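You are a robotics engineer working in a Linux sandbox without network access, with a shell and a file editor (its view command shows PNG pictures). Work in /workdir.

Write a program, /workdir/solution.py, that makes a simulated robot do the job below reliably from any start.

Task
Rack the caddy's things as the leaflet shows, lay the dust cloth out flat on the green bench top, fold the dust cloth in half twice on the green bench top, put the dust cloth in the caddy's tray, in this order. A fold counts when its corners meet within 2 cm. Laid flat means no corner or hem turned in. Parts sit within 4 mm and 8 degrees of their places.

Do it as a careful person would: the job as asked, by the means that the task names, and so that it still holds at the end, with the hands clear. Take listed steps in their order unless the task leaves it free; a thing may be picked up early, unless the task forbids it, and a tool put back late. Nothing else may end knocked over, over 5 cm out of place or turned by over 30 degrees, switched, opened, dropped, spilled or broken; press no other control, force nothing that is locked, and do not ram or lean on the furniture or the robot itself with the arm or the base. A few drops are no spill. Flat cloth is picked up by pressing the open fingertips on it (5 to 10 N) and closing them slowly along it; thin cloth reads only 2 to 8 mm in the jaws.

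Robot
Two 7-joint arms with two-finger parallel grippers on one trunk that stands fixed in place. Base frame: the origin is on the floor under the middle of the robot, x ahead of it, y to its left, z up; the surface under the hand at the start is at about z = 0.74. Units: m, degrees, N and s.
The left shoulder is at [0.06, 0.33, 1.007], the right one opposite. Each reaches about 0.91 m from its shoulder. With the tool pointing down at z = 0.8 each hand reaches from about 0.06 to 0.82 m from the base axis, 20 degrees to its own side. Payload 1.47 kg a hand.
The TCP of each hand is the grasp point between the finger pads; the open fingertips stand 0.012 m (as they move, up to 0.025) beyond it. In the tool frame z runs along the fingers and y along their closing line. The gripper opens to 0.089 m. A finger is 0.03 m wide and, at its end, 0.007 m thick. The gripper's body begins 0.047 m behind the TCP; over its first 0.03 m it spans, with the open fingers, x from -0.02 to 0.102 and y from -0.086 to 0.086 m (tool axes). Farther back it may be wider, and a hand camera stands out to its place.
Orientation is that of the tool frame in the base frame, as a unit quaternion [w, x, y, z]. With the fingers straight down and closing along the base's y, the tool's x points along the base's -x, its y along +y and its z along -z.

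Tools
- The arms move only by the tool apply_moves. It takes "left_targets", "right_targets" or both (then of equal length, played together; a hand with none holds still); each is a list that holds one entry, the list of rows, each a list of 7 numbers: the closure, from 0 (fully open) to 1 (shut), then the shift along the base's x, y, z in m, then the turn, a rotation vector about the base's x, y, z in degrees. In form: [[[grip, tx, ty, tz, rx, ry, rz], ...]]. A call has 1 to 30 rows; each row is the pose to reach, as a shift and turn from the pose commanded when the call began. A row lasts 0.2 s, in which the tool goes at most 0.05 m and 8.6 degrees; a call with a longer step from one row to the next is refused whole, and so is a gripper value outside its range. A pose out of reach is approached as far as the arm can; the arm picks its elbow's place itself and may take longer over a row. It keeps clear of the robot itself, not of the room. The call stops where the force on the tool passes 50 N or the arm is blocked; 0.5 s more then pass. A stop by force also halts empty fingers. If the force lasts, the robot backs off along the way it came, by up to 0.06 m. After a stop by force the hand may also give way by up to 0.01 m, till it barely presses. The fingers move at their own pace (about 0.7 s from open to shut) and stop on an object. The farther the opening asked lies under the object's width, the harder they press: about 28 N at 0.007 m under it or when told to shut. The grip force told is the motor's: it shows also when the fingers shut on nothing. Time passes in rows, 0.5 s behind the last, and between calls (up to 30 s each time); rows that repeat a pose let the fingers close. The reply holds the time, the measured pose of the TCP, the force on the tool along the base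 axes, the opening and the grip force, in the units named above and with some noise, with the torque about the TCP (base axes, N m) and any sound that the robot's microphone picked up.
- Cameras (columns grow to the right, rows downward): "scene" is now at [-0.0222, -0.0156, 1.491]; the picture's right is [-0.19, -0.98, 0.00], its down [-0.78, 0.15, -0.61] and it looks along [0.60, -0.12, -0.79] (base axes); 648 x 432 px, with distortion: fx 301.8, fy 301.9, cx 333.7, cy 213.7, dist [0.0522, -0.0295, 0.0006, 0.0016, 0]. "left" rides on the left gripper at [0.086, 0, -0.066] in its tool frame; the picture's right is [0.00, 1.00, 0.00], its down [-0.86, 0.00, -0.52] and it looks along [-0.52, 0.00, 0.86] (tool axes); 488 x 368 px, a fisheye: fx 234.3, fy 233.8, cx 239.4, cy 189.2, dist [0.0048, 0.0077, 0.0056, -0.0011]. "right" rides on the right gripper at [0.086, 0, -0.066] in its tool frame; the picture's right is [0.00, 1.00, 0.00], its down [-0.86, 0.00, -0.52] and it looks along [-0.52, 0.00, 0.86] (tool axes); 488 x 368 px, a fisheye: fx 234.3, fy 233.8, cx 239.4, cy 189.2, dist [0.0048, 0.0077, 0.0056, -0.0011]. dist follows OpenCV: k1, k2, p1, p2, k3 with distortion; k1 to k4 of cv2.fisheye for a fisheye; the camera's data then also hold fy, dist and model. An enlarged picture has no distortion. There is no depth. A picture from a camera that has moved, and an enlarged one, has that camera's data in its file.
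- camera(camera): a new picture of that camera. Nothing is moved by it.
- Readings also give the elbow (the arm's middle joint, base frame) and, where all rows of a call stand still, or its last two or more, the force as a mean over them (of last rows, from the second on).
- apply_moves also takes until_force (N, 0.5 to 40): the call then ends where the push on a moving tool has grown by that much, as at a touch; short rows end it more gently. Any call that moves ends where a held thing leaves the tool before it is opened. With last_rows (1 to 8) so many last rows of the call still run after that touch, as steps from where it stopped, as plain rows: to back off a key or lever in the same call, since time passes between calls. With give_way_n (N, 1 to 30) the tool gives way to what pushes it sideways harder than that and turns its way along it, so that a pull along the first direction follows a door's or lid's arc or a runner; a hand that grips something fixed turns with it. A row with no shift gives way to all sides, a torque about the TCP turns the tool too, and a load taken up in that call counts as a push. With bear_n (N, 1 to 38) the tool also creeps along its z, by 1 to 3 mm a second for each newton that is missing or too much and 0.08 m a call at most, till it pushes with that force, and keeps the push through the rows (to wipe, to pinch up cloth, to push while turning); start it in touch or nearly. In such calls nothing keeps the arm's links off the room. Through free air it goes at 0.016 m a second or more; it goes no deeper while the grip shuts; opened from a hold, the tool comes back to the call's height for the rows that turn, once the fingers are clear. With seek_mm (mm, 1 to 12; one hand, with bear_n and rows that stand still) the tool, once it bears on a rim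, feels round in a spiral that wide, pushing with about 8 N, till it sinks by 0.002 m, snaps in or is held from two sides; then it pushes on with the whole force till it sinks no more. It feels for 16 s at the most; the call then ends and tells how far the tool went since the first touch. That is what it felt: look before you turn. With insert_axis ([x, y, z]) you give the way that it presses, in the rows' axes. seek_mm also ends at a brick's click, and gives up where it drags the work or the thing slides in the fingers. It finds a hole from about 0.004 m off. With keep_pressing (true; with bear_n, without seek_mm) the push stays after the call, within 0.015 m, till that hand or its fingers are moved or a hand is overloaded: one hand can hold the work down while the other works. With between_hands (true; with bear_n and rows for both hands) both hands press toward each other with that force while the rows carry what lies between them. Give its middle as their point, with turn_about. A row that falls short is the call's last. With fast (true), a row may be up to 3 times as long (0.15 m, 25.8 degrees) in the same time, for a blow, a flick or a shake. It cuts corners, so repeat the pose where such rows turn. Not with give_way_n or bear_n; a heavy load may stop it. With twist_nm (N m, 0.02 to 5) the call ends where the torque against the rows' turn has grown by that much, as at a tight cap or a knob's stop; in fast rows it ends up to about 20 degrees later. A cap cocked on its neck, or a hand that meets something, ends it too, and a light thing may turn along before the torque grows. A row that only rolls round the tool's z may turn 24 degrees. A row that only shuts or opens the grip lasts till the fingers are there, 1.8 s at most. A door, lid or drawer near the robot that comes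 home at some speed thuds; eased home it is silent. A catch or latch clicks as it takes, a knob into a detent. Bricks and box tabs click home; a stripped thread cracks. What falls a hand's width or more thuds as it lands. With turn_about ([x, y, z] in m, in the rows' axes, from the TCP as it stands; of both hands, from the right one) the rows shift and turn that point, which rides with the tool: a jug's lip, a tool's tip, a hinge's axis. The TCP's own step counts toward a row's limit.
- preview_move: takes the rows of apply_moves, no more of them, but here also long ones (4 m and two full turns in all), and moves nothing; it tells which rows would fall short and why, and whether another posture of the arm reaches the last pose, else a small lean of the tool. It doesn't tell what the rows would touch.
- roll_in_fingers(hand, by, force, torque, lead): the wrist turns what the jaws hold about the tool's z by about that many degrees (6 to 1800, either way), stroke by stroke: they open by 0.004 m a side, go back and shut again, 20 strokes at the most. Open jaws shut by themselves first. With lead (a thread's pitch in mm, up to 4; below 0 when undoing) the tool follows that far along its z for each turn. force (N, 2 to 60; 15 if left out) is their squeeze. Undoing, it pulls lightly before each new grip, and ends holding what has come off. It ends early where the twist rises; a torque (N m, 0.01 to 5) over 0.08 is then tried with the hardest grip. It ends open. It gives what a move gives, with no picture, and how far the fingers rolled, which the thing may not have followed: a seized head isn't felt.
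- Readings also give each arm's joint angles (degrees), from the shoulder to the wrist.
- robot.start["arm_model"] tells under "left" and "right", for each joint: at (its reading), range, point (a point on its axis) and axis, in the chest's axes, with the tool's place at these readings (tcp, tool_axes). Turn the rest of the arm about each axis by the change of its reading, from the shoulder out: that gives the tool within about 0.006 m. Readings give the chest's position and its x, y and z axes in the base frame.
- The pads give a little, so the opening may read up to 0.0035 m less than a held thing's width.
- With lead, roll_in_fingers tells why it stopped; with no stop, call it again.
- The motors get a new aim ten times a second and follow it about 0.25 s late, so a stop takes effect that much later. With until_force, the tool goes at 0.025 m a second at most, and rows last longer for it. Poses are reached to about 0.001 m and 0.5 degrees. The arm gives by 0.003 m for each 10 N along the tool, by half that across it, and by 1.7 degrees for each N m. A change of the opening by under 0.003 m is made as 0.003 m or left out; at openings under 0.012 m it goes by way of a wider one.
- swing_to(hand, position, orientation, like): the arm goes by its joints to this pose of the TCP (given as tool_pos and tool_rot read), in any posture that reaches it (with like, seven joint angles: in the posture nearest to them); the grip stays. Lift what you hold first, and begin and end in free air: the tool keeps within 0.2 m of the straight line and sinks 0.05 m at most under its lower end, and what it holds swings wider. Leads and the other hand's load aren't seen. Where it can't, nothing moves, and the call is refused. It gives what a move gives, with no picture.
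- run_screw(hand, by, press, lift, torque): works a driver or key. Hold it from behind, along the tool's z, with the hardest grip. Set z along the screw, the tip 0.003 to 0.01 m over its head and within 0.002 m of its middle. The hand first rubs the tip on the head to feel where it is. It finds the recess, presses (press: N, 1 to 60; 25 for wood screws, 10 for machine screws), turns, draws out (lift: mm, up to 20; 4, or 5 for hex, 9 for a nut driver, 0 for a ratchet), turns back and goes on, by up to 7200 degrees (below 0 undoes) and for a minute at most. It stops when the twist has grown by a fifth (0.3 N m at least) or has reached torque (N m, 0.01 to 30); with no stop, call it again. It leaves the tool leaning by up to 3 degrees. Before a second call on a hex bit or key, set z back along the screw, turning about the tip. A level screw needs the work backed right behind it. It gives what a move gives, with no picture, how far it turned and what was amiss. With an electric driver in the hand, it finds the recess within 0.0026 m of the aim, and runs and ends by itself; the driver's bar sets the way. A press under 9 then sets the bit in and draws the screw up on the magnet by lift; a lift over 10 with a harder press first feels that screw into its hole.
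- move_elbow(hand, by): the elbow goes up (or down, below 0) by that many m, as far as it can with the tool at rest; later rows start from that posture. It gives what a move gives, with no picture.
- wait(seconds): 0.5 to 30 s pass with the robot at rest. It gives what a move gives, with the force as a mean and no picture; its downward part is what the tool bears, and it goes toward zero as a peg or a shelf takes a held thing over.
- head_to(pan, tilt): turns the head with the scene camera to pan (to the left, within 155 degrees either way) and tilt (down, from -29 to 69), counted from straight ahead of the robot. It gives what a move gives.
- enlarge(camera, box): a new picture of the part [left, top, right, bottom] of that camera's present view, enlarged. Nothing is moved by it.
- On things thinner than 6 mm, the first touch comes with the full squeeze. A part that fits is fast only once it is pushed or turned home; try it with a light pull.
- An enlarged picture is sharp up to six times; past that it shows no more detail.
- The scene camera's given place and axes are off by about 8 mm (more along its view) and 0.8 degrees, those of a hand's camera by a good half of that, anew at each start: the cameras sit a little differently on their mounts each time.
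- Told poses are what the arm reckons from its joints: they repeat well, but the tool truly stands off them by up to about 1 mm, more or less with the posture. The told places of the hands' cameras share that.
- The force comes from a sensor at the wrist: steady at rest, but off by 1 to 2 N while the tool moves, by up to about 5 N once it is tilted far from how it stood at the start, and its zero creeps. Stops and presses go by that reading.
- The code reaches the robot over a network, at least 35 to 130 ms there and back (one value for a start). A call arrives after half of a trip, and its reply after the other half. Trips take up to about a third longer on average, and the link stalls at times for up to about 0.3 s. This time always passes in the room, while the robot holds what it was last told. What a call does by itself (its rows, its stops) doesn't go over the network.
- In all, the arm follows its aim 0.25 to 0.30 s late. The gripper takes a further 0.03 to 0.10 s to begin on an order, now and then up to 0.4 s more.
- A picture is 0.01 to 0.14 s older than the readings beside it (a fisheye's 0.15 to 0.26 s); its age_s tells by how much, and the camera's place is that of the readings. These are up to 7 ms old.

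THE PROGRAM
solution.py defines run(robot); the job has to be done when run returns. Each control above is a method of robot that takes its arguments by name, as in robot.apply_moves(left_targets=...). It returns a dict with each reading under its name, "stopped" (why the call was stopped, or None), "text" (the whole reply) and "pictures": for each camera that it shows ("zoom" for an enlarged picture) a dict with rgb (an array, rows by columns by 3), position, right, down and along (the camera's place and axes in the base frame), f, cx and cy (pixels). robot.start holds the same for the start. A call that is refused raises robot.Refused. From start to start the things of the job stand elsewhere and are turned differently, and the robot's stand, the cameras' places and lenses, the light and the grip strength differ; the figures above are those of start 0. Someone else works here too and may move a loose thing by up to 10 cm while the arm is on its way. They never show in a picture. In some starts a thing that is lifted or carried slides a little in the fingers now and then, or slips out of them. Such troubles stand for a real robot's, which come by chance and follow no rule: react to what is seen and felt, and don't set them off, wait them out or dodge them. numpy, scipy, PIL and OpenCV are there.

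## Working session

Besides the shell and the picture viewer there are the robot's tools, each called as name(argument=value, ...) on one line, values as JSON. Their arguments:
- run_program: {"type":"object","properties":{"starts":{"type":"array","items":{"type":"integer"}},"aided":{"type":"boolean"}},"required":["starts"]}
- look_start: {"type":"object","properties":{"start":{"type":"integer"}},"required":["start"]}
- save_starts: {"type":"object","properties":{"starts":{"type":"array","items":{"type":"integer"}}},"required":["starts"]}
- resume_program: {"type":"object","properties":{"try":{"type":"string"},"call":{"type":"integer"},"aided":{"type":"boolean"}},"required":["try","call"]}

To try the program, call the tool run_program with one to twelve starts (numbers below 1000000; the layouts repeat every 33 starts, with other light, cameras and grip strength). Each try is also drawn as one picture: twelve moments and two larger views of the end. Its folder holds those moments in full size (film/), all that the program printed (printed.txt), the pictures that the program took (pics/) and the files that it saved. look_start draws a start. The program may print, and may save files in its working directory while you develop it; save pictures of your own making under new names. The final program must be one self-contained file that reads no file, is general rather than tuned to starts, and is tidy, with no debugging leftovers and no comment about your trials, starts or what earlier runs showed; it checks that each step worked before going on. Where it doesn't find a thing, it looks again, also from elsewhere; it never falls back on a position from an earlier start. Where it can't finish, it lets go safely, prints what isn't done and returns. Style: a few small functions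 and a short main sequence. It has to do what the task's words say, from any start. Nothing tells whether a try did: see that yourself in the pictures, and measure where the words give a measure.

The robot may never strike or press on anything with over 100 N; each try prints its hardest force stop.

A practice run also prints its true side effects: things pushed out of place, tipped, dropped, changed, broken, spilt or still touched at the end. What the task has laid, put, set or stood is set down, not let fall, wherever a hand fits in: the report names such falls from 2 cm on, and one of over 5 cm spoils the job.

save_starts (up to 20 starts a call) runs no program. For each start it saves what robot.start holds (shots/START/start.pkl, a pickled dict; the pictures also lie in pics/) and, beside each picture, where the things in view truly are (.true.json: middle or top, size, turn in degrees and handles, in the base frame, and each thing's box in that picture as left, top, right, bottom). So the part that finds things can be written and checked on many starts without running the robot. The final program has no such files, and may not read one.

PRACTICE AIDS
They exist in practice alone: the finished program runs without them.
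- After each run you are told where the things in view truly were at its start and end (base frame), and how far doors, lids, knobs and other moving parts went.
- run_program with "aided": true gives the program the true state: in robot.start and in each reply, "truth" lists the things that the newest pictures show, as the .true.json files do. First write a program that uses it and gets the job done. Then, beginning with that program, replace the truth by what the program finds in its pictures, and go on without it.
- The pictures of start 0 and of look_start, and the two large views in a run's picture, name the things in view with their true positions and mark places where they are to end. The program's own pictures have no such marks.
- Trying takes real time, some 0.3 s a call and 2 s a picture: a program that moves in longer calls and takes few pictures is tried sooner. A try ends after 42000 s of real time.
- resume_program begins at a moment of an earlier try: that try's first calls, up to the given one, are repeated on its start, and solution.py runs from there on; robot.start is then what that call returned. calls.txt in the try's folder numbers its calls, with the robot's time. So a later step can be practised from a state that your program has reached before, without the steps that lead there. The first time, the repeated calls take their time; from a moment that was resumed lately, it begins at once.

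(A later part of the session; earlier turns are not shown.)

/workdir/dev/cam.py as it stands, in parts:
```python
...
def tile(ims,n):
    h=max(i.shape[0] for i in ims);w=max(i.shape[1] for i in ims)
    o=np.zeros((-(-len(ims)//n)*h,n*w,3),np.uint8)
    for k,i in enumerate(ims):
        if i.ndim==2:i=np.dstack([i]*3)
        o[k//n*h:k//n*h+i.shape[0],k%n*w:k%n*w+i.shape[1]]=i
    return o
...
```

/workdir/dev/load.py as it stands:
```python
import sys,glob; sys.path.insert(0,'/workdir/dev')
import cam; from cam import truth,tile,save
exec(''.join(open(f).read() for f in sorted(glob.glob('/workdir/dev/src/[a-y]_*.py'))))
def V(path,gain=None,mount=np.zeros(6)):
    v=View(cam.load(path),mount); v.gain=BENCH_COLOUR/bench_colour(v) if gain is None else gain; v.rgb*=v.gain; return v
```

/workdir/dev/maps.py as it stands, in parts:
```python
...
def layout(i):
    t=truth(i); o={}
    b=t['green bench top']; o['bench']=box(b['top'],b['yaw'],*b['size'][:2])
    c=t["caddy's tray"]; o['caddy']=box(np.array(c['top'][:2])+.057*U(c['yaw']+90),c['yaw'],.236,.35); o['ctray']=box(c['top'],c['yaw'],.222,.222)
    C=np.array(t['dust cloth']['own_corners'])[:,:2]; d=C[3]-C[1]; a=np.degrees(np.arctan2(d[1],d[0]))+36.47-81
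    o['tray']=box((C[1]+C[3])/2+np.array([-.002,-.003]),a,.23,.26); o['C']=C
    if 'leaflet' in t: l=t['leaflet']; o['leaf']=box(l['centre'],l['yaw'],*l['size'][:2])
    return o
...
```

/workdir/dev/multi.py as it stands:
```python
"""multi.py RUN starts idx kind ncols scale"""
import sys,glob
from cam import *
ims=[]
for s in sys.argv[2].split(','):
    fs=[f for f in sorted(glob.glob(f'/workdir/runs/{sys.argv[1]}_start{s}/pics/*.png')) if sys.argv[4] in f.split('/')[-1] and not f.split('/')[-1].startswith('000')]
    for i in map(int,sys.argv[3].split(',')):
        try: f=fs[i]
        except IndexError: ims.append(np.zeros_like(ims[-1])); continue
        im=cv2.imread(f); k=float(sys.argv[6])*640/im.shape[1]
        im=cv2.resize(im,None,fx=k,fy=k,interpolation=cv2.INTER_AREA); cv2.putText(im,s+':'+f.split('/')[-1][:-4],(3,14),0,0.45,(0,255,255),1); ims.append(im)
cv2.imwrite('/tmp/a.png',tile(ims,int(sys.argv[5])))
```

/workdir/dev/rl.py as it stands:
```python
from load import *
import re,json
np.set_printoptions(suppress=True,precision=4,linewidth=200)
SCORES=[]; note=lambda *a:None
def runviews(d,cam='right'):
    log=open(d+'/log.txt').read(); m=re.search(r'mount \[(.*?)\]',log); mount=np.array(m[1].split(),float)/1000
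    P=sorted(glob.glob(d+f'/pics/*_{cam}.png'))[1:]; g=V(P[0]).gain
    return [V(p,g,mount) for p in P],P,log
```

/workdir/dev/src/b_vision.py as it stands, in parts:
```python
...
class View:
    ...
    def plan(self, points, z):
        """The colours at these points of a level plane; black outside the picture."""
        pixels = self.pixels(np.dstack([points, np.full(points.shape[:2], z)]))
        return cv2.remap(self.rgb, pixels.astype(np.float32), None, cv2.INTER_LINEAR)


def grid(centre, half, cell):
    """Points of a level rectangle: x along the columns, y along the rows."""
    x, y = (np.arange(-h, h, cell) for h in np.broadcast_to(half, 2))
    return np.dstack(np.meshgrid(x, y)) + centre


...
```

View /tmp/a.png

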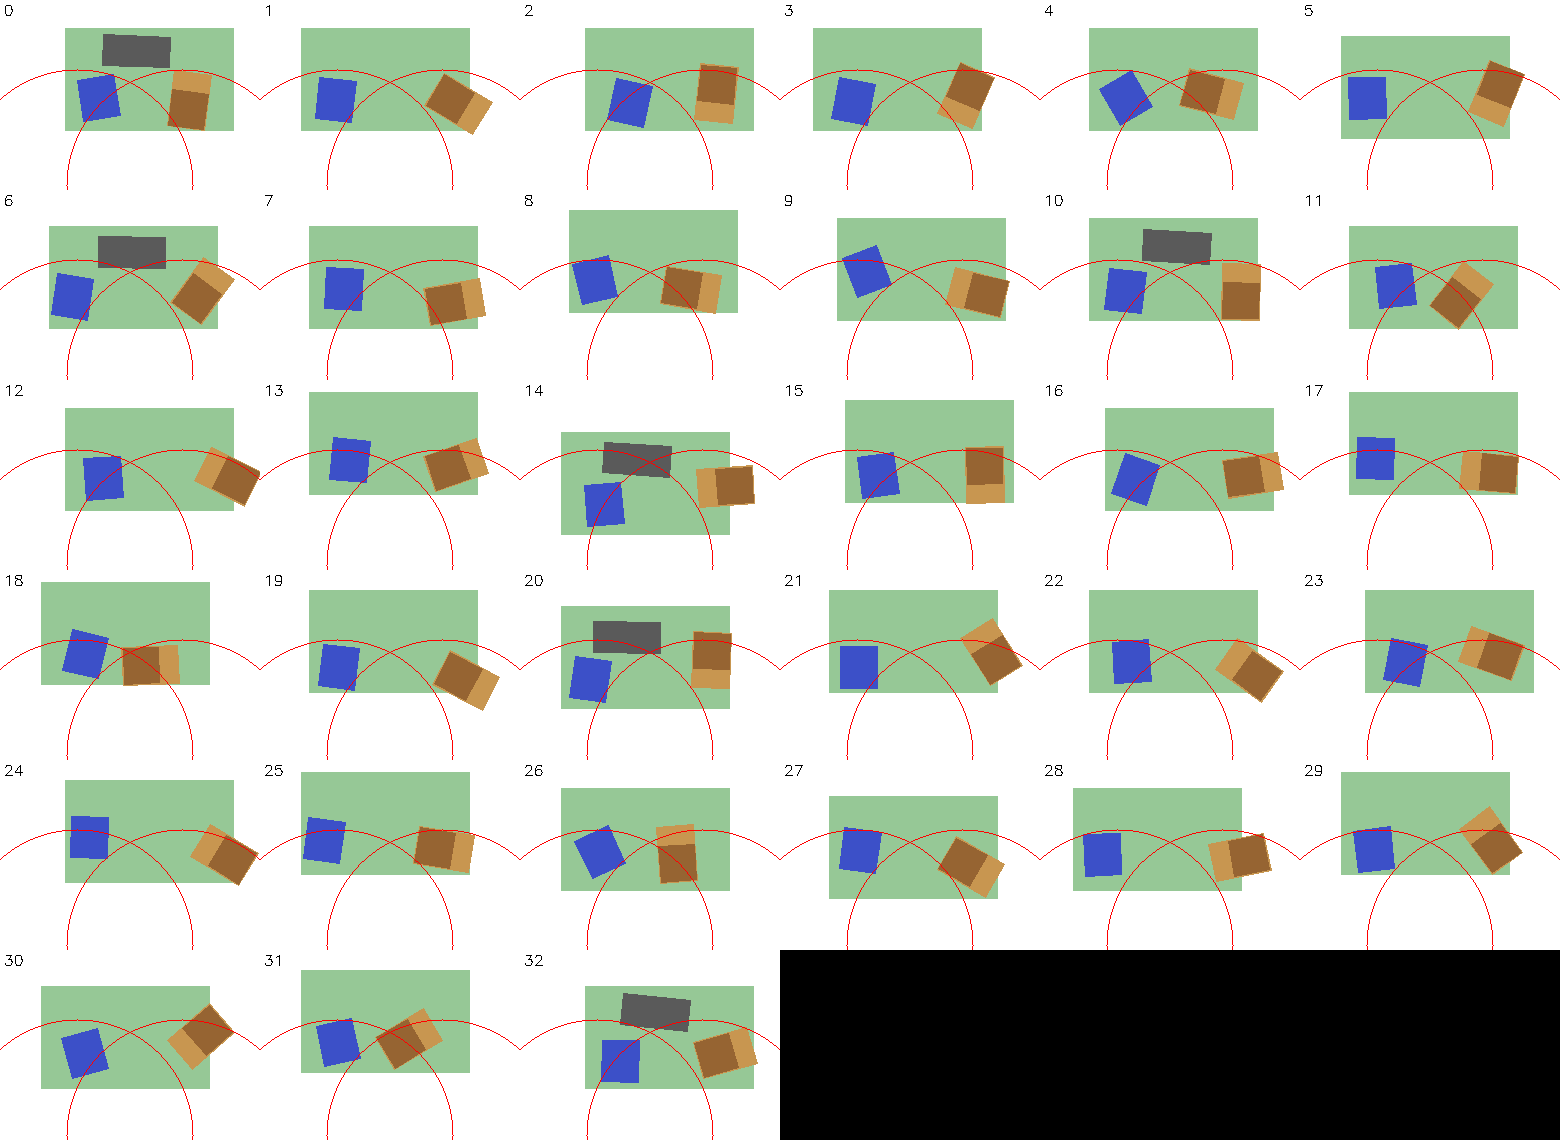

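```bash
cd /workdir; cat > dev/l.py <<'E'
from rl import *
from maps import layout
ims=[]
for i in range(33):
    o=layout(i); x0=o['bench'][:,0].min()
    v=V(f'/workdir/shots/{i}/pics/000_scene.png')
    P=grid((x0+.28,0),(.28,.5),.004); rgb=v.plan(P,.74)
    im=rgb.clip(0,255).astype(np.uint8)[...,::-1].transpose(1,0,2)[::-1,::-1].copy()
    r=int((.56-.346)/.004); im[r,::3]=(0,0,255)
    cv2.putText(im,str(i),(3,135),0,.5,(0,255,255),1); ims.append(im)
cv2.imwrite('/tmp/a.png',tile(ims,6))
E
dev/py l.py
```

```text
(no output)
```

View /tmp/a.png

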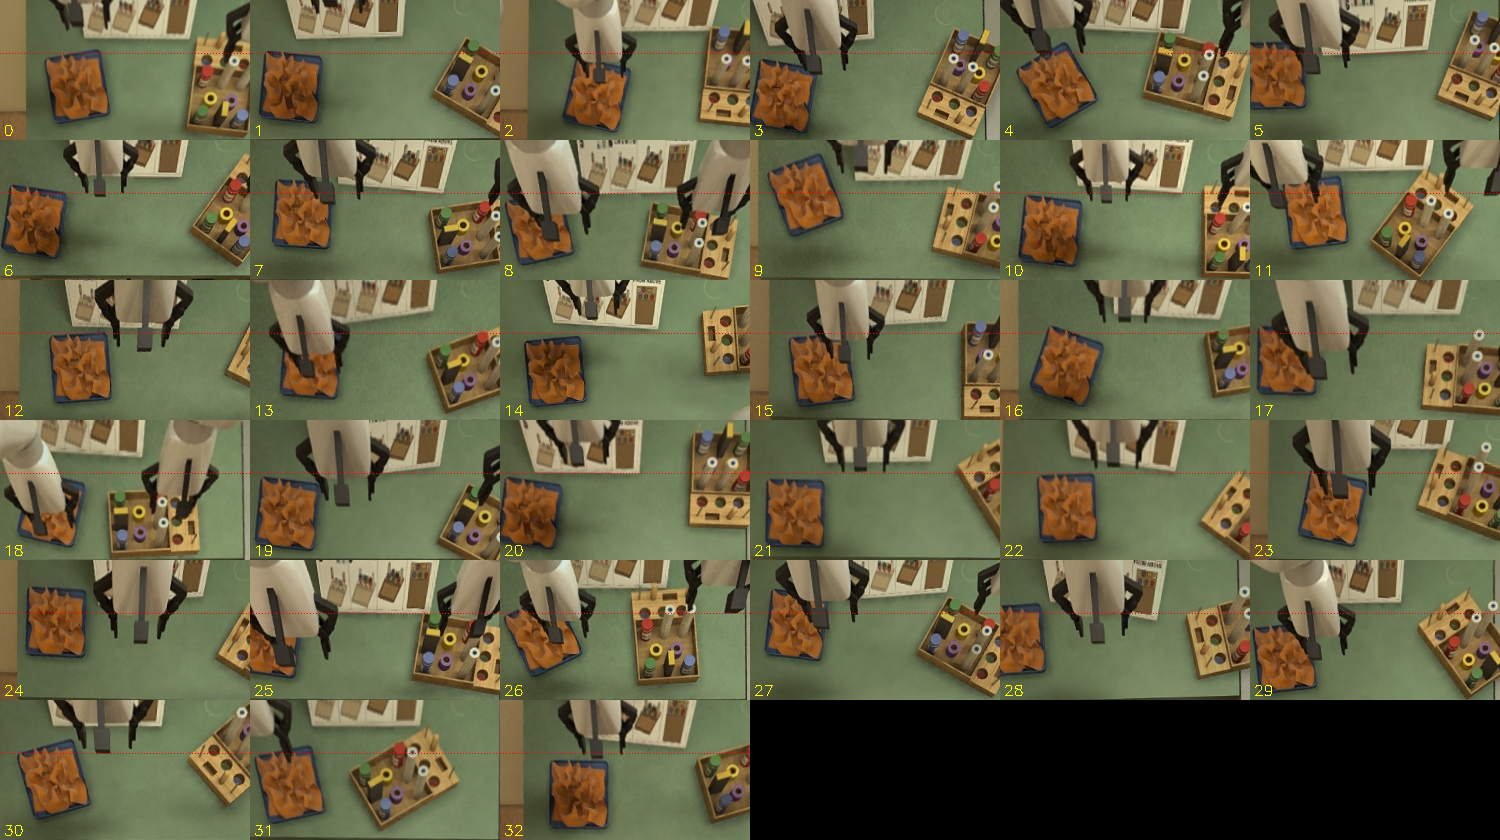

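```bash
cd /workdir; head -qn1 runs/020_start*/log.txt | paste - <(ls -d runs/020_start*); dev/py brief.py 020 68,81,112 'SHORT|taut'; dev/py plans.py 020 172,185,68,81,112,21 -3,-2,-1 6 1.0 0.125
```

```text
VARIANT 0 INSET 0.08	runs/020_start104
VARIANT 0 INSET 0.08	runs/020_start112
VARIANT 0 INSET 0.08	runs/020_start127
VARIANT 1 INSET 0.08	runs/020_start138
VARIANT 2 INSET 0.08	runs/020_start172
VARIANT 2 INSET 0.08	runs/020_start185
VARIANT 0 INSET 0.05	runs/020_start21
VARIANT 1 INSET 0.05	runs/020_start43
VARIANT 1 INSET 0.05	runs/020_start52
VARIANT 0 INSET 0.05	runs/020_start6
VARIANT 2 INSET 0.05	runs/020_start68
VARIANT 2 INSET 0.05	runs/020_start81
===== 112 VARIANT 0 INSET 0.08
zone .502 -.05 .501
seen [255 329] yaw .4 area .721 dent 85 262,103|-13,102,-69|-21,-222,-84|245,-237 top .748 open .81 spr 431
seen [334 332] yaw .4 area .966 dent 14 350,119|8,109|11,-229|352,-217 top .747 open 1.0 spr 486 FLAT
seen [161 339] yaw -6.3 area .475 dent 179 17,141|8,132|-31,-204,-6|-30,-195,-8 top .758 open .53 spr 348
FOLD1 -.021,-.2|.017,.138|.13,-.231|.168,.11
hem 17,141|8,132|-25,-202,29|-22,-194,24 top .769 open .52 spr 346
peek 29,137|20,129|17,-31,163|17,-33,156 top .903 open .28 spr 170
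peek 25,135|16,126|22,135,41|25,133,38 top .784 open .25 spr 13
seen [174 162] yaw -8.6 area .237 dent 178 21,136|13,127|4,145|12,141 top .779 open .27 spr 20 FOLD2
seen [167 163] yaw -11.8 area .231 dent 177 0,145|-10,136|-15,160|-11,151 top .778 open .27 spr 25 PUSHED
hem -2,143|-11,134|-13,163|-11,152,9 top .778 open .27 spr 29
peek 95,137,194|99,130,204|83,151,204|111,150,212 top .975 open .11 spr 28
peek 98,15,5|97,9,13|99,41,16|105,30,24 top .786 open .24 spr 32
seen [175 166] yaw -10.5 area .246 dent 174 97,16|95,12|94,41|95,29 top .777 open .27 spr 29 CARRIED
===== 68 VARIANT 2 INSET 0.05
zone .4 -.204 .401
seen [252 329] yaw .2 area .718 dent 88 258,-52|-13,-58,-72|-18,-383,-83|249,-393 top .746 open .8 spr 431
seen [334 332] yaw .4 area .966 dent 12 347,-34|5,-44|9,-382|350,-371 top .747 open 1.0 spr 485 FLAT
peek 12,-12|10,-21|-31,-356,-7|-30,-351,-11 top .768 open .51 spr 347
FOLD1 -.032,-.354|.011,-.016|.131,-.374|.175,-.037
hem 12,-12|10,-21|-28,-354,29|-27,-349,26 top .769 open .51 spr 344
peek 11,-17|9,-26|15,-185,157|15,-186,152 top .897 open .29 spr 169
peek 11,-17|9,-26|22,-24,41|24,-26,39 top .781 open .26 spr 16
seen [167 167] yaw -3.4 area .24 dent 173 6,-17|4,-27|3,-13|6,-18,5 top .764 open .27 spr 14 FOLD2
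seen [164 165] yaw .0 area .238 dent 176 -24,-25,-7|-25,-35,-6|-28,-21,-4|-27,-26 top .762 open .27 spr 14 PUSHED
hem -28,-28,7|-27,-36,18|-29,-21,20|-27,-27,24 top .765 open .27 spr 15
peek 104,-27,219|104,-36,227|112,-22,233|116,-29,233 top .974 open .1 spr 16
peek 79,-128,20|91,-129,34|102,-114,45|106,-120,46 top .786 open .23 spr 28
seen [165 155] yaw -1.5 area .221 dent 185 61,-123|64,-127|66,-110|68,-115,6 top .767 open .25 spr 17 CARRIED
===== 81 VARIANT 2 INSET 0.05
zone .452 -.136 .451
seen [258 330] yaw .0 area .739 dent 82 259,28|-14,11,-71|-18,-311,-67|257,-312 top .746 open .82 spr 438
seen [335 332] yaw .0 area .966 dent 13 350,34|7,22|12,-311|350,-303 top .746 open 1.0 spr 483 FLAT
peek 15,57|10,45|-30,-286,-6|-28,-282,-11 top .768 open .51 spr 346
FOLD1 -.031,-.284|.013,.051|.133,-.305|.176,.03
hem 15,56|9,45|-27,-285,29|-24,-280,24 top .769 open .51 spr 344
peek 16,55|10,43|17,-118,159|20,-119,154 top .899 open .29 spr 174
peek 15,53|10,41|25,44,44|30,45,40 top .784 open .26 spr 20
seen [169 166] yaw -3.1 area .245 dent 174 10,52|6,40|1,56|11,51,5 top .767 open .28 spr 17 FOLD2
seen [166 165] yaw -5.6 area .244 dent 175 -12,57|-18,45|-21,61|-12,57,5 top .767 open .28 spr 16 PUSHED
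hem -15,54,6|-14,44,16|-21,62,16|-13,56,18 top .767 open .27 spr 19
peek 110,54,210|110,43,218|105,62,220|114,56,217 top .971 open .11 spr 20
peek 101,-56,19|104,-66,30|101,-47,34|107,-53,30 top .784 open .21 spr 19
seen [168 138] yaw .0 area .201 dent 202 87,-60|85,-71|82,-51|88,-57,5 top .775 open .24 spr 20 CARRIED
```

View /tmp/a.png

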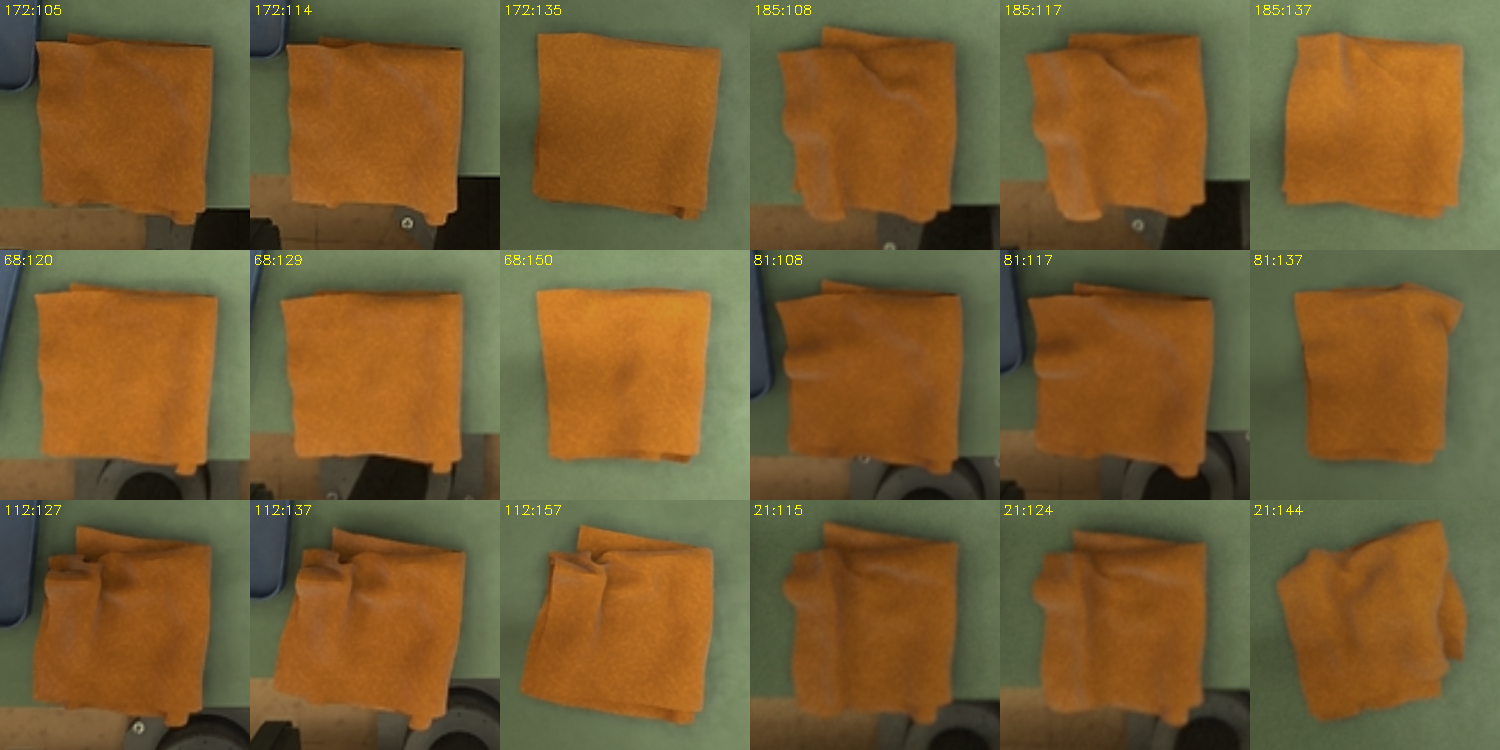

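```bash
cd /workdir; for s in 172 185; do grep -E "^(pinched|arch|hem|joints|FOLD1|SHORT)" runs/020_start$s/log.txt | sed -E 's/ T\[[^]]*\]//g' | cut -c1-230; done; dev/py multi.py 020 172,185,68,81 5,6 zoom 4 0.62
```

```text
SHORT left pinch [ 0.54   0.382  0.776 89.19   0.244  0.079  0.   ] 0.006 0 [-5.1, 17.4, -1.1, 126.1, 0.4, 36.4, 82.9]
SHORT right pinch [ 0.503  0.217  0.783 89.077  1.064 30.324  0.   ] 0.008 1 [39.4, 43.4, 9.8, 92.1, 31.4, 26.2, -69.7]
pinched t=53.0 l:[0.5377, 0.3816, 0.7705] [89.0, 0.0, 0.0] F[0.2, -0.3, -0.6] w0.0024 g28.0 r:[0.5006, 0.2154, 0.775] [89.0, 0.0, 30.0] F[-0.3, 0.3, -0.5] w0.0033 g11.7 
SHORT left pinch [  0.523   0.118   0.772 -90.162   0.406   0.243   0.   ] 0.006 1 [8.9, 22.9, 16.2, 119.4, -10.2, 39.2, -58.4]
SHORT right pinch [ 0.525 -0.163  0.772 90.324  0.243  0.082  0.   ] 0.006 0 [13.2, 19.7, 6.6, 123.6, -3.8, 36.7, -67.9]
pinched t=120.6 l:[0.5209, 0.1194, 0.7666] [-90.0, -0.0, 0.0] F[0.4, -0.3, -0.6] w0.0024 g27.1 r:[0.5226, -0.164, 0.7665] [90.0, 0.0, 0.0] F[0.1, -0.3, 0.0] w0.0024 g28.3 
FOLD1 [[-0.033, -0.166], [0.011, 0.172], [0.13, -0.188], [0.175, 0.15]]
joints [24.5, 18.9, 51.8, 126.0, -81.0, 62.9, -141.5]
SHORT left grip_hem [ 0.345 -0.139  0.742 90.    50.     0.     0.   ] 0.006 1 [38.5, 41.5, 41.6, 117.5, -95.5, 70.8, -127.5]
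hem t=144.6 l:[0.3472, -0.1412, 0.7467] [90.0, 51.0, 0.0] F[2.7, -0.3, 7.2] w0.0027 g27.8 
SHORT right fold_again [ 0.487 -0.017  0.86  -5.676  0.     0.     0.   ] 0.008 1 [30.6, 16.6, 6.5, 110.2, -1.6, 54.5, 43.5]
arch t=148.3 l:[0.3712, 0.0002, 0.8577] [-187.0, 44.0, -6.0] F[11.5, -2.3, 0.1] w0.0027 g28.1 r:[0.4798, -0.015, 0.8578] [-6.0, -1.0, -0.0] F[-10.6, 0.5, -0.6] w0.0024 g27.6 
joints [9.8, -8.8, 46.2, 149.0, -78.9, 26.9, -60.0] [30.6, 16.6, 6.5, 110.2, -1.6, 54.5, 43.5]
arch t=152.1 l:[0.3894, 0.1374, 0.7557] [-106.0, 37.0, -11.0] F[6.4, -1.7, 0.2] w0.0033 g27.8 r:[0.5087, 0.1259, 0.7583] [-96.0, 0.0, -1.0] F[-5.2, 0.2, 0.4] w0.0024 g27.8 
joints [6.0, 1.9, 24.7, 155.6, -147.0, 17.7, 69.5] [51.7, 46.2, -8.2, 80.7, 6.3, 54.4, 137.9]
SHORT right free_crease [  0.536   0.128   0.819 -95.268  -0.622  -1.188   0.024] 0.008 1 [49.3, 46.6, -8.9, 69.9, 6.1, 64.7, 136.6]
joints [-8.5, 32.6, 86.1, 135.8, -92.0, 77.1, 40.7]
SHORT right grip_hem [ 0.345  0.089  0.742 90.    50.     0.     0.   ] 0.006 1 [17.8, 48.2, 60.6, 128.4, -105.5, 82.5, 53.7]
hem t=199.0 r:[0.348, 0.09, 0.7468] [90.0, 51.0, -0.0] F[1.8, 0.5, 10.0] w0.0048 g27.8 
SHORT right lift_packet [ 0.468  0.09   0.947 90.    20.    -0.084  0.   ] 0.007 1 [-12.9, 45.9, 86.7, 102.1, -66.1, 77.7, -2.6]
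SHORT left pinch [ 0.485  0.473  0.776 83.676  0.58   0.211  0.   ] 0.005 0 [-17.3, 12.1, -1.3, 133.8, 0.3, 33.8, 64.8]
SHORT right pinch [ 0.432  0.313  0.782 83.524  3.863 30.511  0.   ] 0.01 1 [61.0, 48.1, -3.0, 85.0, 37.3, 23.4, -55.5]
pinched t=59.8 l:[0.4827, 0.4726, 0.7714] [84.0, 0.0, 0.0] F[-0.2, -0.3, -0.2] w0.0027 g8.7 r:[0.4296, 0.3109, 0.7733] [83.0, 4.0, 30.0] F[0.3, 0.3, -0.2] w0.0027 g7.1 
SHORT left pinch [  0.523   0.085   0.772 -90.162   0.324  -0.163   0.   ] 0.006 1 [10.4, 25.5, 18.0, 116.1, -11.3, 40.4, -54.7]
SHORT right pinch [ 0.523 -0.195  0.772 90.162  0.162  0.     0.   ] 0.006 0 [15.6, 17.9, 0.7, 126.2, -0.4, 35.9, -73.6]
pinched t=127.3 l:[0.5205, 0.0869, 0.766] [-90.0, -0.0, -0.0] F[-0.1, -0.2, 0.0] w0.0024 g28.1 r:[0.5208, -0.1958, 0.7667] [90.0, 0.0, 0.0] F[0.6, -0.1, -0.3] w0.0024 g24.5 
FOLD1 [[-0.032, -0.2], [0.009, 0.136], [0.132, -0.22], [0.173, 0.116]]
joints [31.9, 24.0, 47.2, 119.1, -81.1, 66.0, -142.7]
SHORT left grip_hem [ 0.344 -0.173  0.742 90.    50.     0.     0.   ] 0.005 1 [43.9, 44.2, 38.2, 110.9, -93.8, 70.6, -129.9]
hem t=151.3 l:[0.3461, -0.1733, 0.7464] [90.0, 51.0, -1.0] F[2.2, 0.0, 6.0] w0.0027 g27.5 
SHORT left fold_again [  0.366  -0.035   0.86  172.966  43.897  -4.86    0.   ] 0.005 1 [15.8, -1.6, 44.4, 143.3, -79.0, 33.8, -59.2]
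SHORT right fold_again [ 0.484 -0.049  0.86  -6.077  0.     0.     0.   ] 0.008 2 [31.1, 12.9, 3.0, 115.3, -0.5, 53.1, 39.7]
arch t=155.0 l:[0.3702, -0.0332, 0.8583] [-187.0, 44.0, -6.0] F[11.3, -1.1, 1.1] w0.0027 g27.8 r:[0.4768, -0.0479, 0.8568] [-5.0, -1.0, -1.0] F[-10.9, 0.1, -1.2] w0.0024 g25.0 
joints [15.8, -1.6, 44.4, 143.3, -79.0, 33.8, -59.2] [31.1, 12.9, 3.0, 115.3, -0.5, 53.1, 39.7]
SHORT left fold_again [  0.386   0.103   0.756 256.022  36.875  -9.179   0.   ] 0.004 1 [6.3, 4.1, 30.4, 153.9, -133.1, 20.7, 61.3]
SHORT right fold_again [  0.501   0.092   0.756 -96.077   0.      0.      0.   ] 0.004 1 [51.5, 41.1, -9.7, 89.9, 7.2, 50.6, 136.1]
arch t=158.8 l:[0.3834, 0.1, 0.7565] [-105.0, 37.0, -10.0] F[5.0, -1.4, 2.8] w0.0032 g27.9 r:[0.5048, 0.0916, 0.7586] [-97.0, -0.0, -1.0] F[-4.9, 0.8, 0.2] w0.0024 g24.8 
joints [6.3, 4.1, 30.4, 153.9, -133.1, 20.7, 61.3] [51.5, 41.1, -9.7, 89.9, 7.2, 50.6, 136.1]
SHORT right free_crease [  0.532   0.093   0.818 -96.409  -0.558  -1.268   0.024] 0.007 1 [49.3, 40.6, -10.7, 80.2, 6.7, 60.6, 134.7]
joints [35.2, -4.0, 30.8, 146.0, -77.1, 44.0, 38.4]
SHORT right grip_hem [ 0.344  0.039  0.742 90.    50.     0.     0.   ] 0.006 1 [37.8, 25.6, 33.7, 137.0, -96.7, 59.2, 61.0]
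hem t=202.0 r:[0.3471, 0.0407, 0.7471] [90.0, 51.0, 0.0] F[2.7, -0.9, 9.6] w0.0048 g28.0 
SHORT right lift_packet [ 0.467  0.041  0.947 89.821 20.     0.088  0.   ] 0.006 1 [15.6, 6.0, 33.0, 115.4, -23.2, 48.8, -28.2]
```

View /tmp/a.png

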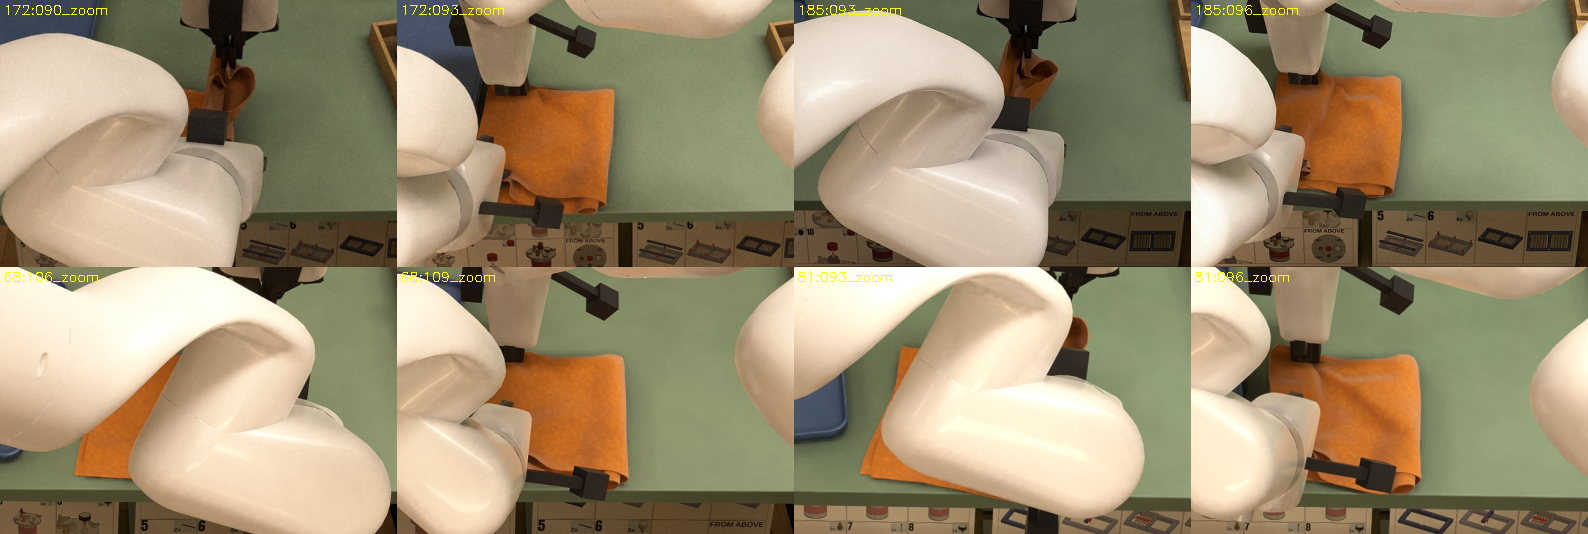

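```bash
cd /workdir; cat dev/kcheck.py; cat /tmp/pc.py; grep -l "NOT WHERE" runs/*/log.txt; grep -h -i -E "moved|someone|pushed" runs/*/printed.txt | grep -v -E "^MOVED|t=" | sort | uniq -c | sort -rn | head; cat runs/020_start52/printed.txt
```

```text
"""Kinematic check of solution.py with perception stubbed by the given patch file."""
import sys,os; sys.path.insert(0,'/workdir/dev')
from fake import *
for i in map(int,sys.argv[2:]):
    os.makedirs(f'/tmp/f/start{i}',exist_ok=True);os.chdir(f'/tmp/f/start{i}');ns={};exec(open('/workdir/solution.py').read(),ns);f=Fake(i);ns['F']=f;exec(open(sys.argv[1]).read(),ns);ns['run'](f);print(i,'t',round(f.r['t']),'calls',f.calls,'bad',f.bad)
import types
note=lambda *a:None; Rig.log=lambda *a:None; Rig.view=lambda *a:None; Rig.audit=lambda *a:None; Rig.seen=lambda *a:None; Rig.peek=lambda *a:None; _corners=lambda *a:None
Rig.gap=lambda *a:0.003; Rig.holds=lambda *a:True
T=[t for t in F.r['truth'] if t['name']=="caddy's tray"][0]; fr=np.r_[T['top'][:2],T['yaw']]
CL=[t for t in F.r['truth'] if t['name']=="dust cloth"][0]; HC=np.array(CL['own_corners'])[:,:2]; x0=[t for t in F.r['truth'] if t['name']=="green bench top"][0]['top'][0]-.32
find_caddy=lambda *a:fr; calibrate=lambda r,f:f; survey_caddy=lambda *a:types.SimpleNamespace(frame=fr); slide_caddy=lambda r,s,g:s; bench_edge=lambda *a:x0
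N=[0]; yc=min(HC[:,1].min()-.215,np.clip(placed(CADDY_CORNERS,fr)[:,1].max()+.2,-.05,0))
def init(s,v,c,z):
    k=N[0]; N[0]+=1; s.area=.1
    if k<2: s.centre=HC.mean(0); s.yaw=heading(HC[0]-HC[1]); s.size=np.array([.2,.2]); s.rim=HC; return
    cx,cy,a,b,t=[(.1,0,.32,.34,0),(.176,0,.34,.34,0),(.076,0,.168,.34,-6),(.085,.085,.17,.17,-6),(.055,.085,.17,.17,-6),(.17,0,.17,.17,0)][k-2+(VARIANT==2 and k>=4)]
    s.centre=np.array([x0+cx,yc+cy]); s.yaw=t; s.size=np.array([a,b]); s.rim=s.centre+turned(s.size/2*np.array([(1,1),(1,-1),(-1,-1),(-1,1)]),t)
CL['own_corners']=[[x0-.026,yc-.17,.74]]*2+[[x0+.01,yc+.17,.74]]*2
Outline.__init__=init
_mv=Rig.move
def mv(s,p,*a,**k):
    b=F.bad; F.bad=min(F.bad,0); r=_mv(s,p,*a,**k)
    if F.bad: print('   in',sys._getframe(1).f_code.co_name,sys._getframe(2).f_code.co_name,F.bad)
    F.bad+=b; return r or 'until_force' in k
Rig.move=mv
runs/017_start101/log.txt
runs/017_start110/log.txt
runs/017_start112/log.txt
```

```bash
cd /workdir; cat dev/fake.py; grep -h -B3 -A4 "NOT WHERE" runs/017_start101/log.txt runs/017_start110/log.txt runs/017_start112/log.txt | cut -c1-250 | head -50
```

```text
"""Kinematic stand-in for the robot: checks calls for form, step limits and reach; no physics."""
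import sys,os,pickle,json,numpy as np
sys.path.insert(0,'/workdir/dev')
from scipy.spatial.transform import Rotation as Rot
import kin,cam
class Fake:
    class Refused(Exception):pass
    def __init__(s,i):
        s.start=pickle.load(open(f'/workdir/shots/{i%33}/start.pkl','rb'));s.r={k:v for k,v in s.start.items()};s.start['truth']=s.r['truth']=list(cam.truth(i).values());s.A=kin.arms(i%33);s.calls=0;s.bad=0
    def pose(s,h):
        w,x,y,z=s.r[h+'_tool_rot'];return np.array(s.r[h+'_tool_pos']),Rot.from_quat([x,y,z,w])
    def set(s,h,p,R,q0=None):
        q,e=s.A[h].ik(p,R.as_matrix(),s.r[h+'_joint angles'] if q0 is None else q0)
        if e>0.002: s.bad+=1;print('UNREACHABLE call',s.calls,h,p.round(3),round(e,3),q.round()) if s.bad<2 else 0
        x,y,z,w=R.as_quat();s.r[h+'_tool_pos']=p.tolist();s.r[h+'_tool_rot']=[w,x,y,z];s.r[h+'_joint angles']=q.tolist()
    def clear(s):
        P=[]
        for h in s.A:
            t,R,pts,_=s.A[h].fk(np.array(s.r[h+'_joint angles']));c=[pts[3],pts[5],pts[6],t-0.06*R[:,2]]
            P.append(np.concatenate([np.linspace(a,b,8) for a,b in zip(c,c[1:])]))
        d=np.linalg.norm(P[0][:,None]-P[1],axis=2).min()
        if d<0.13: print('ARMS CLOSE call',s.calls,round(d,3),[f.name for f in __import__('traceback').extract_stack()][2:5])
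    def apply_moves(s,**k):
        s.calls+=1
        for h in s.A:
            if h+'_targets' in k:
                rows=np.array(k[h+'_targets'][0]);assert 1<=len(rows)<=30 and np.isfinite(rows).all();p,R=s.pose(h);a=np.zeros(7)
                for r in rows:
                    assert np.linalg.norm(r[1:4]-a[1:4])<=0.05 and np.degrees((Rot.from_rotvec(r[4:],degrees=True)*Rot.from_rotvec(a[4:],degrees=True).inv()).magnitude())<=8.6,(a,r);a=r
                    s.set(h,p+r[1:4],Rot.from_rotvec(r[4:],degrees=True)*R)
        s.clear();s.r['t']+=0.2*len(rows)+0.6;return dict(s.r)
    def swing_to(s,hand,position,orientation,like=None):
        s.calls+=1;w,x,y,z=orientation;s.set(hand,np.array(position),Rot.from_quat([x,y,z,w]),like);s.clear();s.r['t']+=3;return dict(s.r)
    def enlarge(s,**k): s.calls+=1;return dict(s.r,pictures={'zoom':s.start['pictures']['scene']})
    def __getattr__(s,n): return lambda **k: dict(s.r)
if __name__=='__main__':
    for i in map(int,sys.argv[1:]):
        os.makedirs(f'/tmp/f/start{i}',exist_ok=True);os.chdir(f'/tmp/f/start{i}');ns={};exec(open('/workdir/solution.py').read(),ns);f=Fake(i)
        if 'look' in ns:
            old=ns['look']
            def look(g,c,tag,r=0):
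                old(g,c,tag);c=np.array(c);g.c=c
                return np.array([[c[0]+a,c[1]+b,0.74] for a,b in((.165,.17),(-.165,.17),(-.165,-.17),(.165,-.17))])
            ns['outline']=lambda g,z:g.c[:2]+np.array([[np.cos(t),np.sin(t)] for t in np.linspace(0,6.28,200)]).clip(-.6,.6)*.15
            ns['look']=look;ns['Rig'].cloth=lambda *a:np.zeros((4,3));ns['spreadof']=lambda C:5;f.r['right_gripper_width']=0.004
        ns['held']=lambda *a:True;ns['touch']=lambda *a:None;next(t for t in f.r['truth'] if t['name']=='dust cloth')['lies_open']=1;ns['Rig'].log=lambda *a:None;ns['run'](f);print(i,'t',round(f.r['t']),'calls',f.calls)
  WRONG sponge 0.0064
  WRONG green pot 0.0033
take sponge room 0.0168 yaw -89.7936
NOT WHERE SEEN ('sponge', 0.01, 0.67, 0.61)
caddy [ 0.6631 -0.4261 84.5429] 0.9097
survey t 92.4 racked 2 loose 6 sp:0.67/0.61 pu:0.86/1.0 sp?:0.62/0.88 sl?:0.81/1.0 sl?:0.76/1.0 bl?:0.82/1.0 gr?:0.84/1.0 re?:0.84/0.94
  cerr [-1.9 -1.1] -0.5 items bl(73,-72) gr(-72,-77) pu(-35,206) re(-73,69) ro(0,73) ro(74,74) sa(0,-72) ye(-36,206)
  WRONG sponge 0.0064
  WRONG green pot 0.0033
take sponge room 0.0169 yaw -89.6567
NOT WHERE SEEN ('sponge', 0.01, 0.67, 0.64)
caddy [ 0.6631 -0.4279 84.6218] 0.9097
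survey t 100.5 racked 2 loose 6 sp:0.67/0.64 pu:0.87/1.0 sp?:0.62/0.88 sl?:0.82/1.0 sl?:0.77/1.0 bl?:0.83/1.0 gr?:0.85/1.0 re?:0.84/1.0
  cerr [-1.9 -2.9] -0.4 items bl(73,-72) gr(-72,-77) pu(-35,206) re(-73,69) ro(0,73) ro(74,74) sa(0,-72) ye(-36,206)
  WRONG sponge 0.0077
--
  cerr [-0.5  1.8] 0.1 items bl(73,-72) gr(-72,-73) pu(-37,203) re(-73,72) ro(0,73) ro(72,73) sa(1,-73) ye(-36,203)
  WRONG sponge 0.005
take sponge room 0.0181 yaw -90.291
NOT WHERE SEEN ('sponge', 0.01, 0.63, 0.58)
caddy [   0.5145   -0.158  -127.8591] 0.8961
survey t 77.8 racked 2 loose 6 sp:0.63/0.58 pu:0.86/1.0 sp?:0.59/0.88 sl?:0.82/0.94 sl?:0.8/0.97 bl?:0.83/1.0 gr?:0.81/1.0 re?:0.78/0.86
  cerr [-0.5  2. ] 0.1 items bl(73,-72) gr(-72,-73) pu(-37,203) re(-73,72) ro(0,73) ro(72,73) sa(1,-73) ye(-36,203)
  WRONG sponge 0.0052
--
  cerr [ 0.  -0.1] 0.3 items bl(73,-77) gr(-88,-57) pu(-37,203) re(-84,76) ro(-3,74) ro(73,74) sa(-3,-71) ye(-37,204)
  WRONG sponge 0.0038
take sponge room 0.024 yaw -93.092
NOT WHERE SEEN ('sponge', 0.01, 0.66, 0.25)
caddy [   0.5679   -0.3608 -160.6868] 0.8903
survey t 94.8 racked 2 loose 6 sp:0.66/0.25 pu:0.87/1.0 sp?:0.61/0.88 sl?:0.85/1.0 sl?:0.81/1.0 bl?:0.83/1.0 gr?:0.83/0.91 re?:0.84/0.97
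  cerr [-0.1  0.2] 0.3 items bl(73,-77) gr(-88,-57) pu(-37,203) re(-84,76) ro(-3,74) ro(73,74) sa(-3,-71) ye(-37,204)
  WRONG sponge 0.004
take sponge room 0.024 yaw -93.2185
NOT WHERE SEEN ('sponge', 0.01, 0.65, 0.28)
caddy [   0.5678   -0.3607 -160.6793] 0.8903
survey t 102.6 racked 2 loose 6 sp:0.65/0.28 pu:0.87/1.0 sp?:0.61/0.88 sl?:0.85/1.0 sl?:0.81/1.0 bl?:0.83/1.0 gr?:0.83/0.87 re?:0.84/1.0
  cerr [-0.2  0.3] 0.3 items bl(73,-77) gr(-88,-57) pu(-37,203) re(-84,76) ro(-3,74) ro(73,74) sa(-3,-71) ye(-37,204)
  WRONG sponge 0.0038
```

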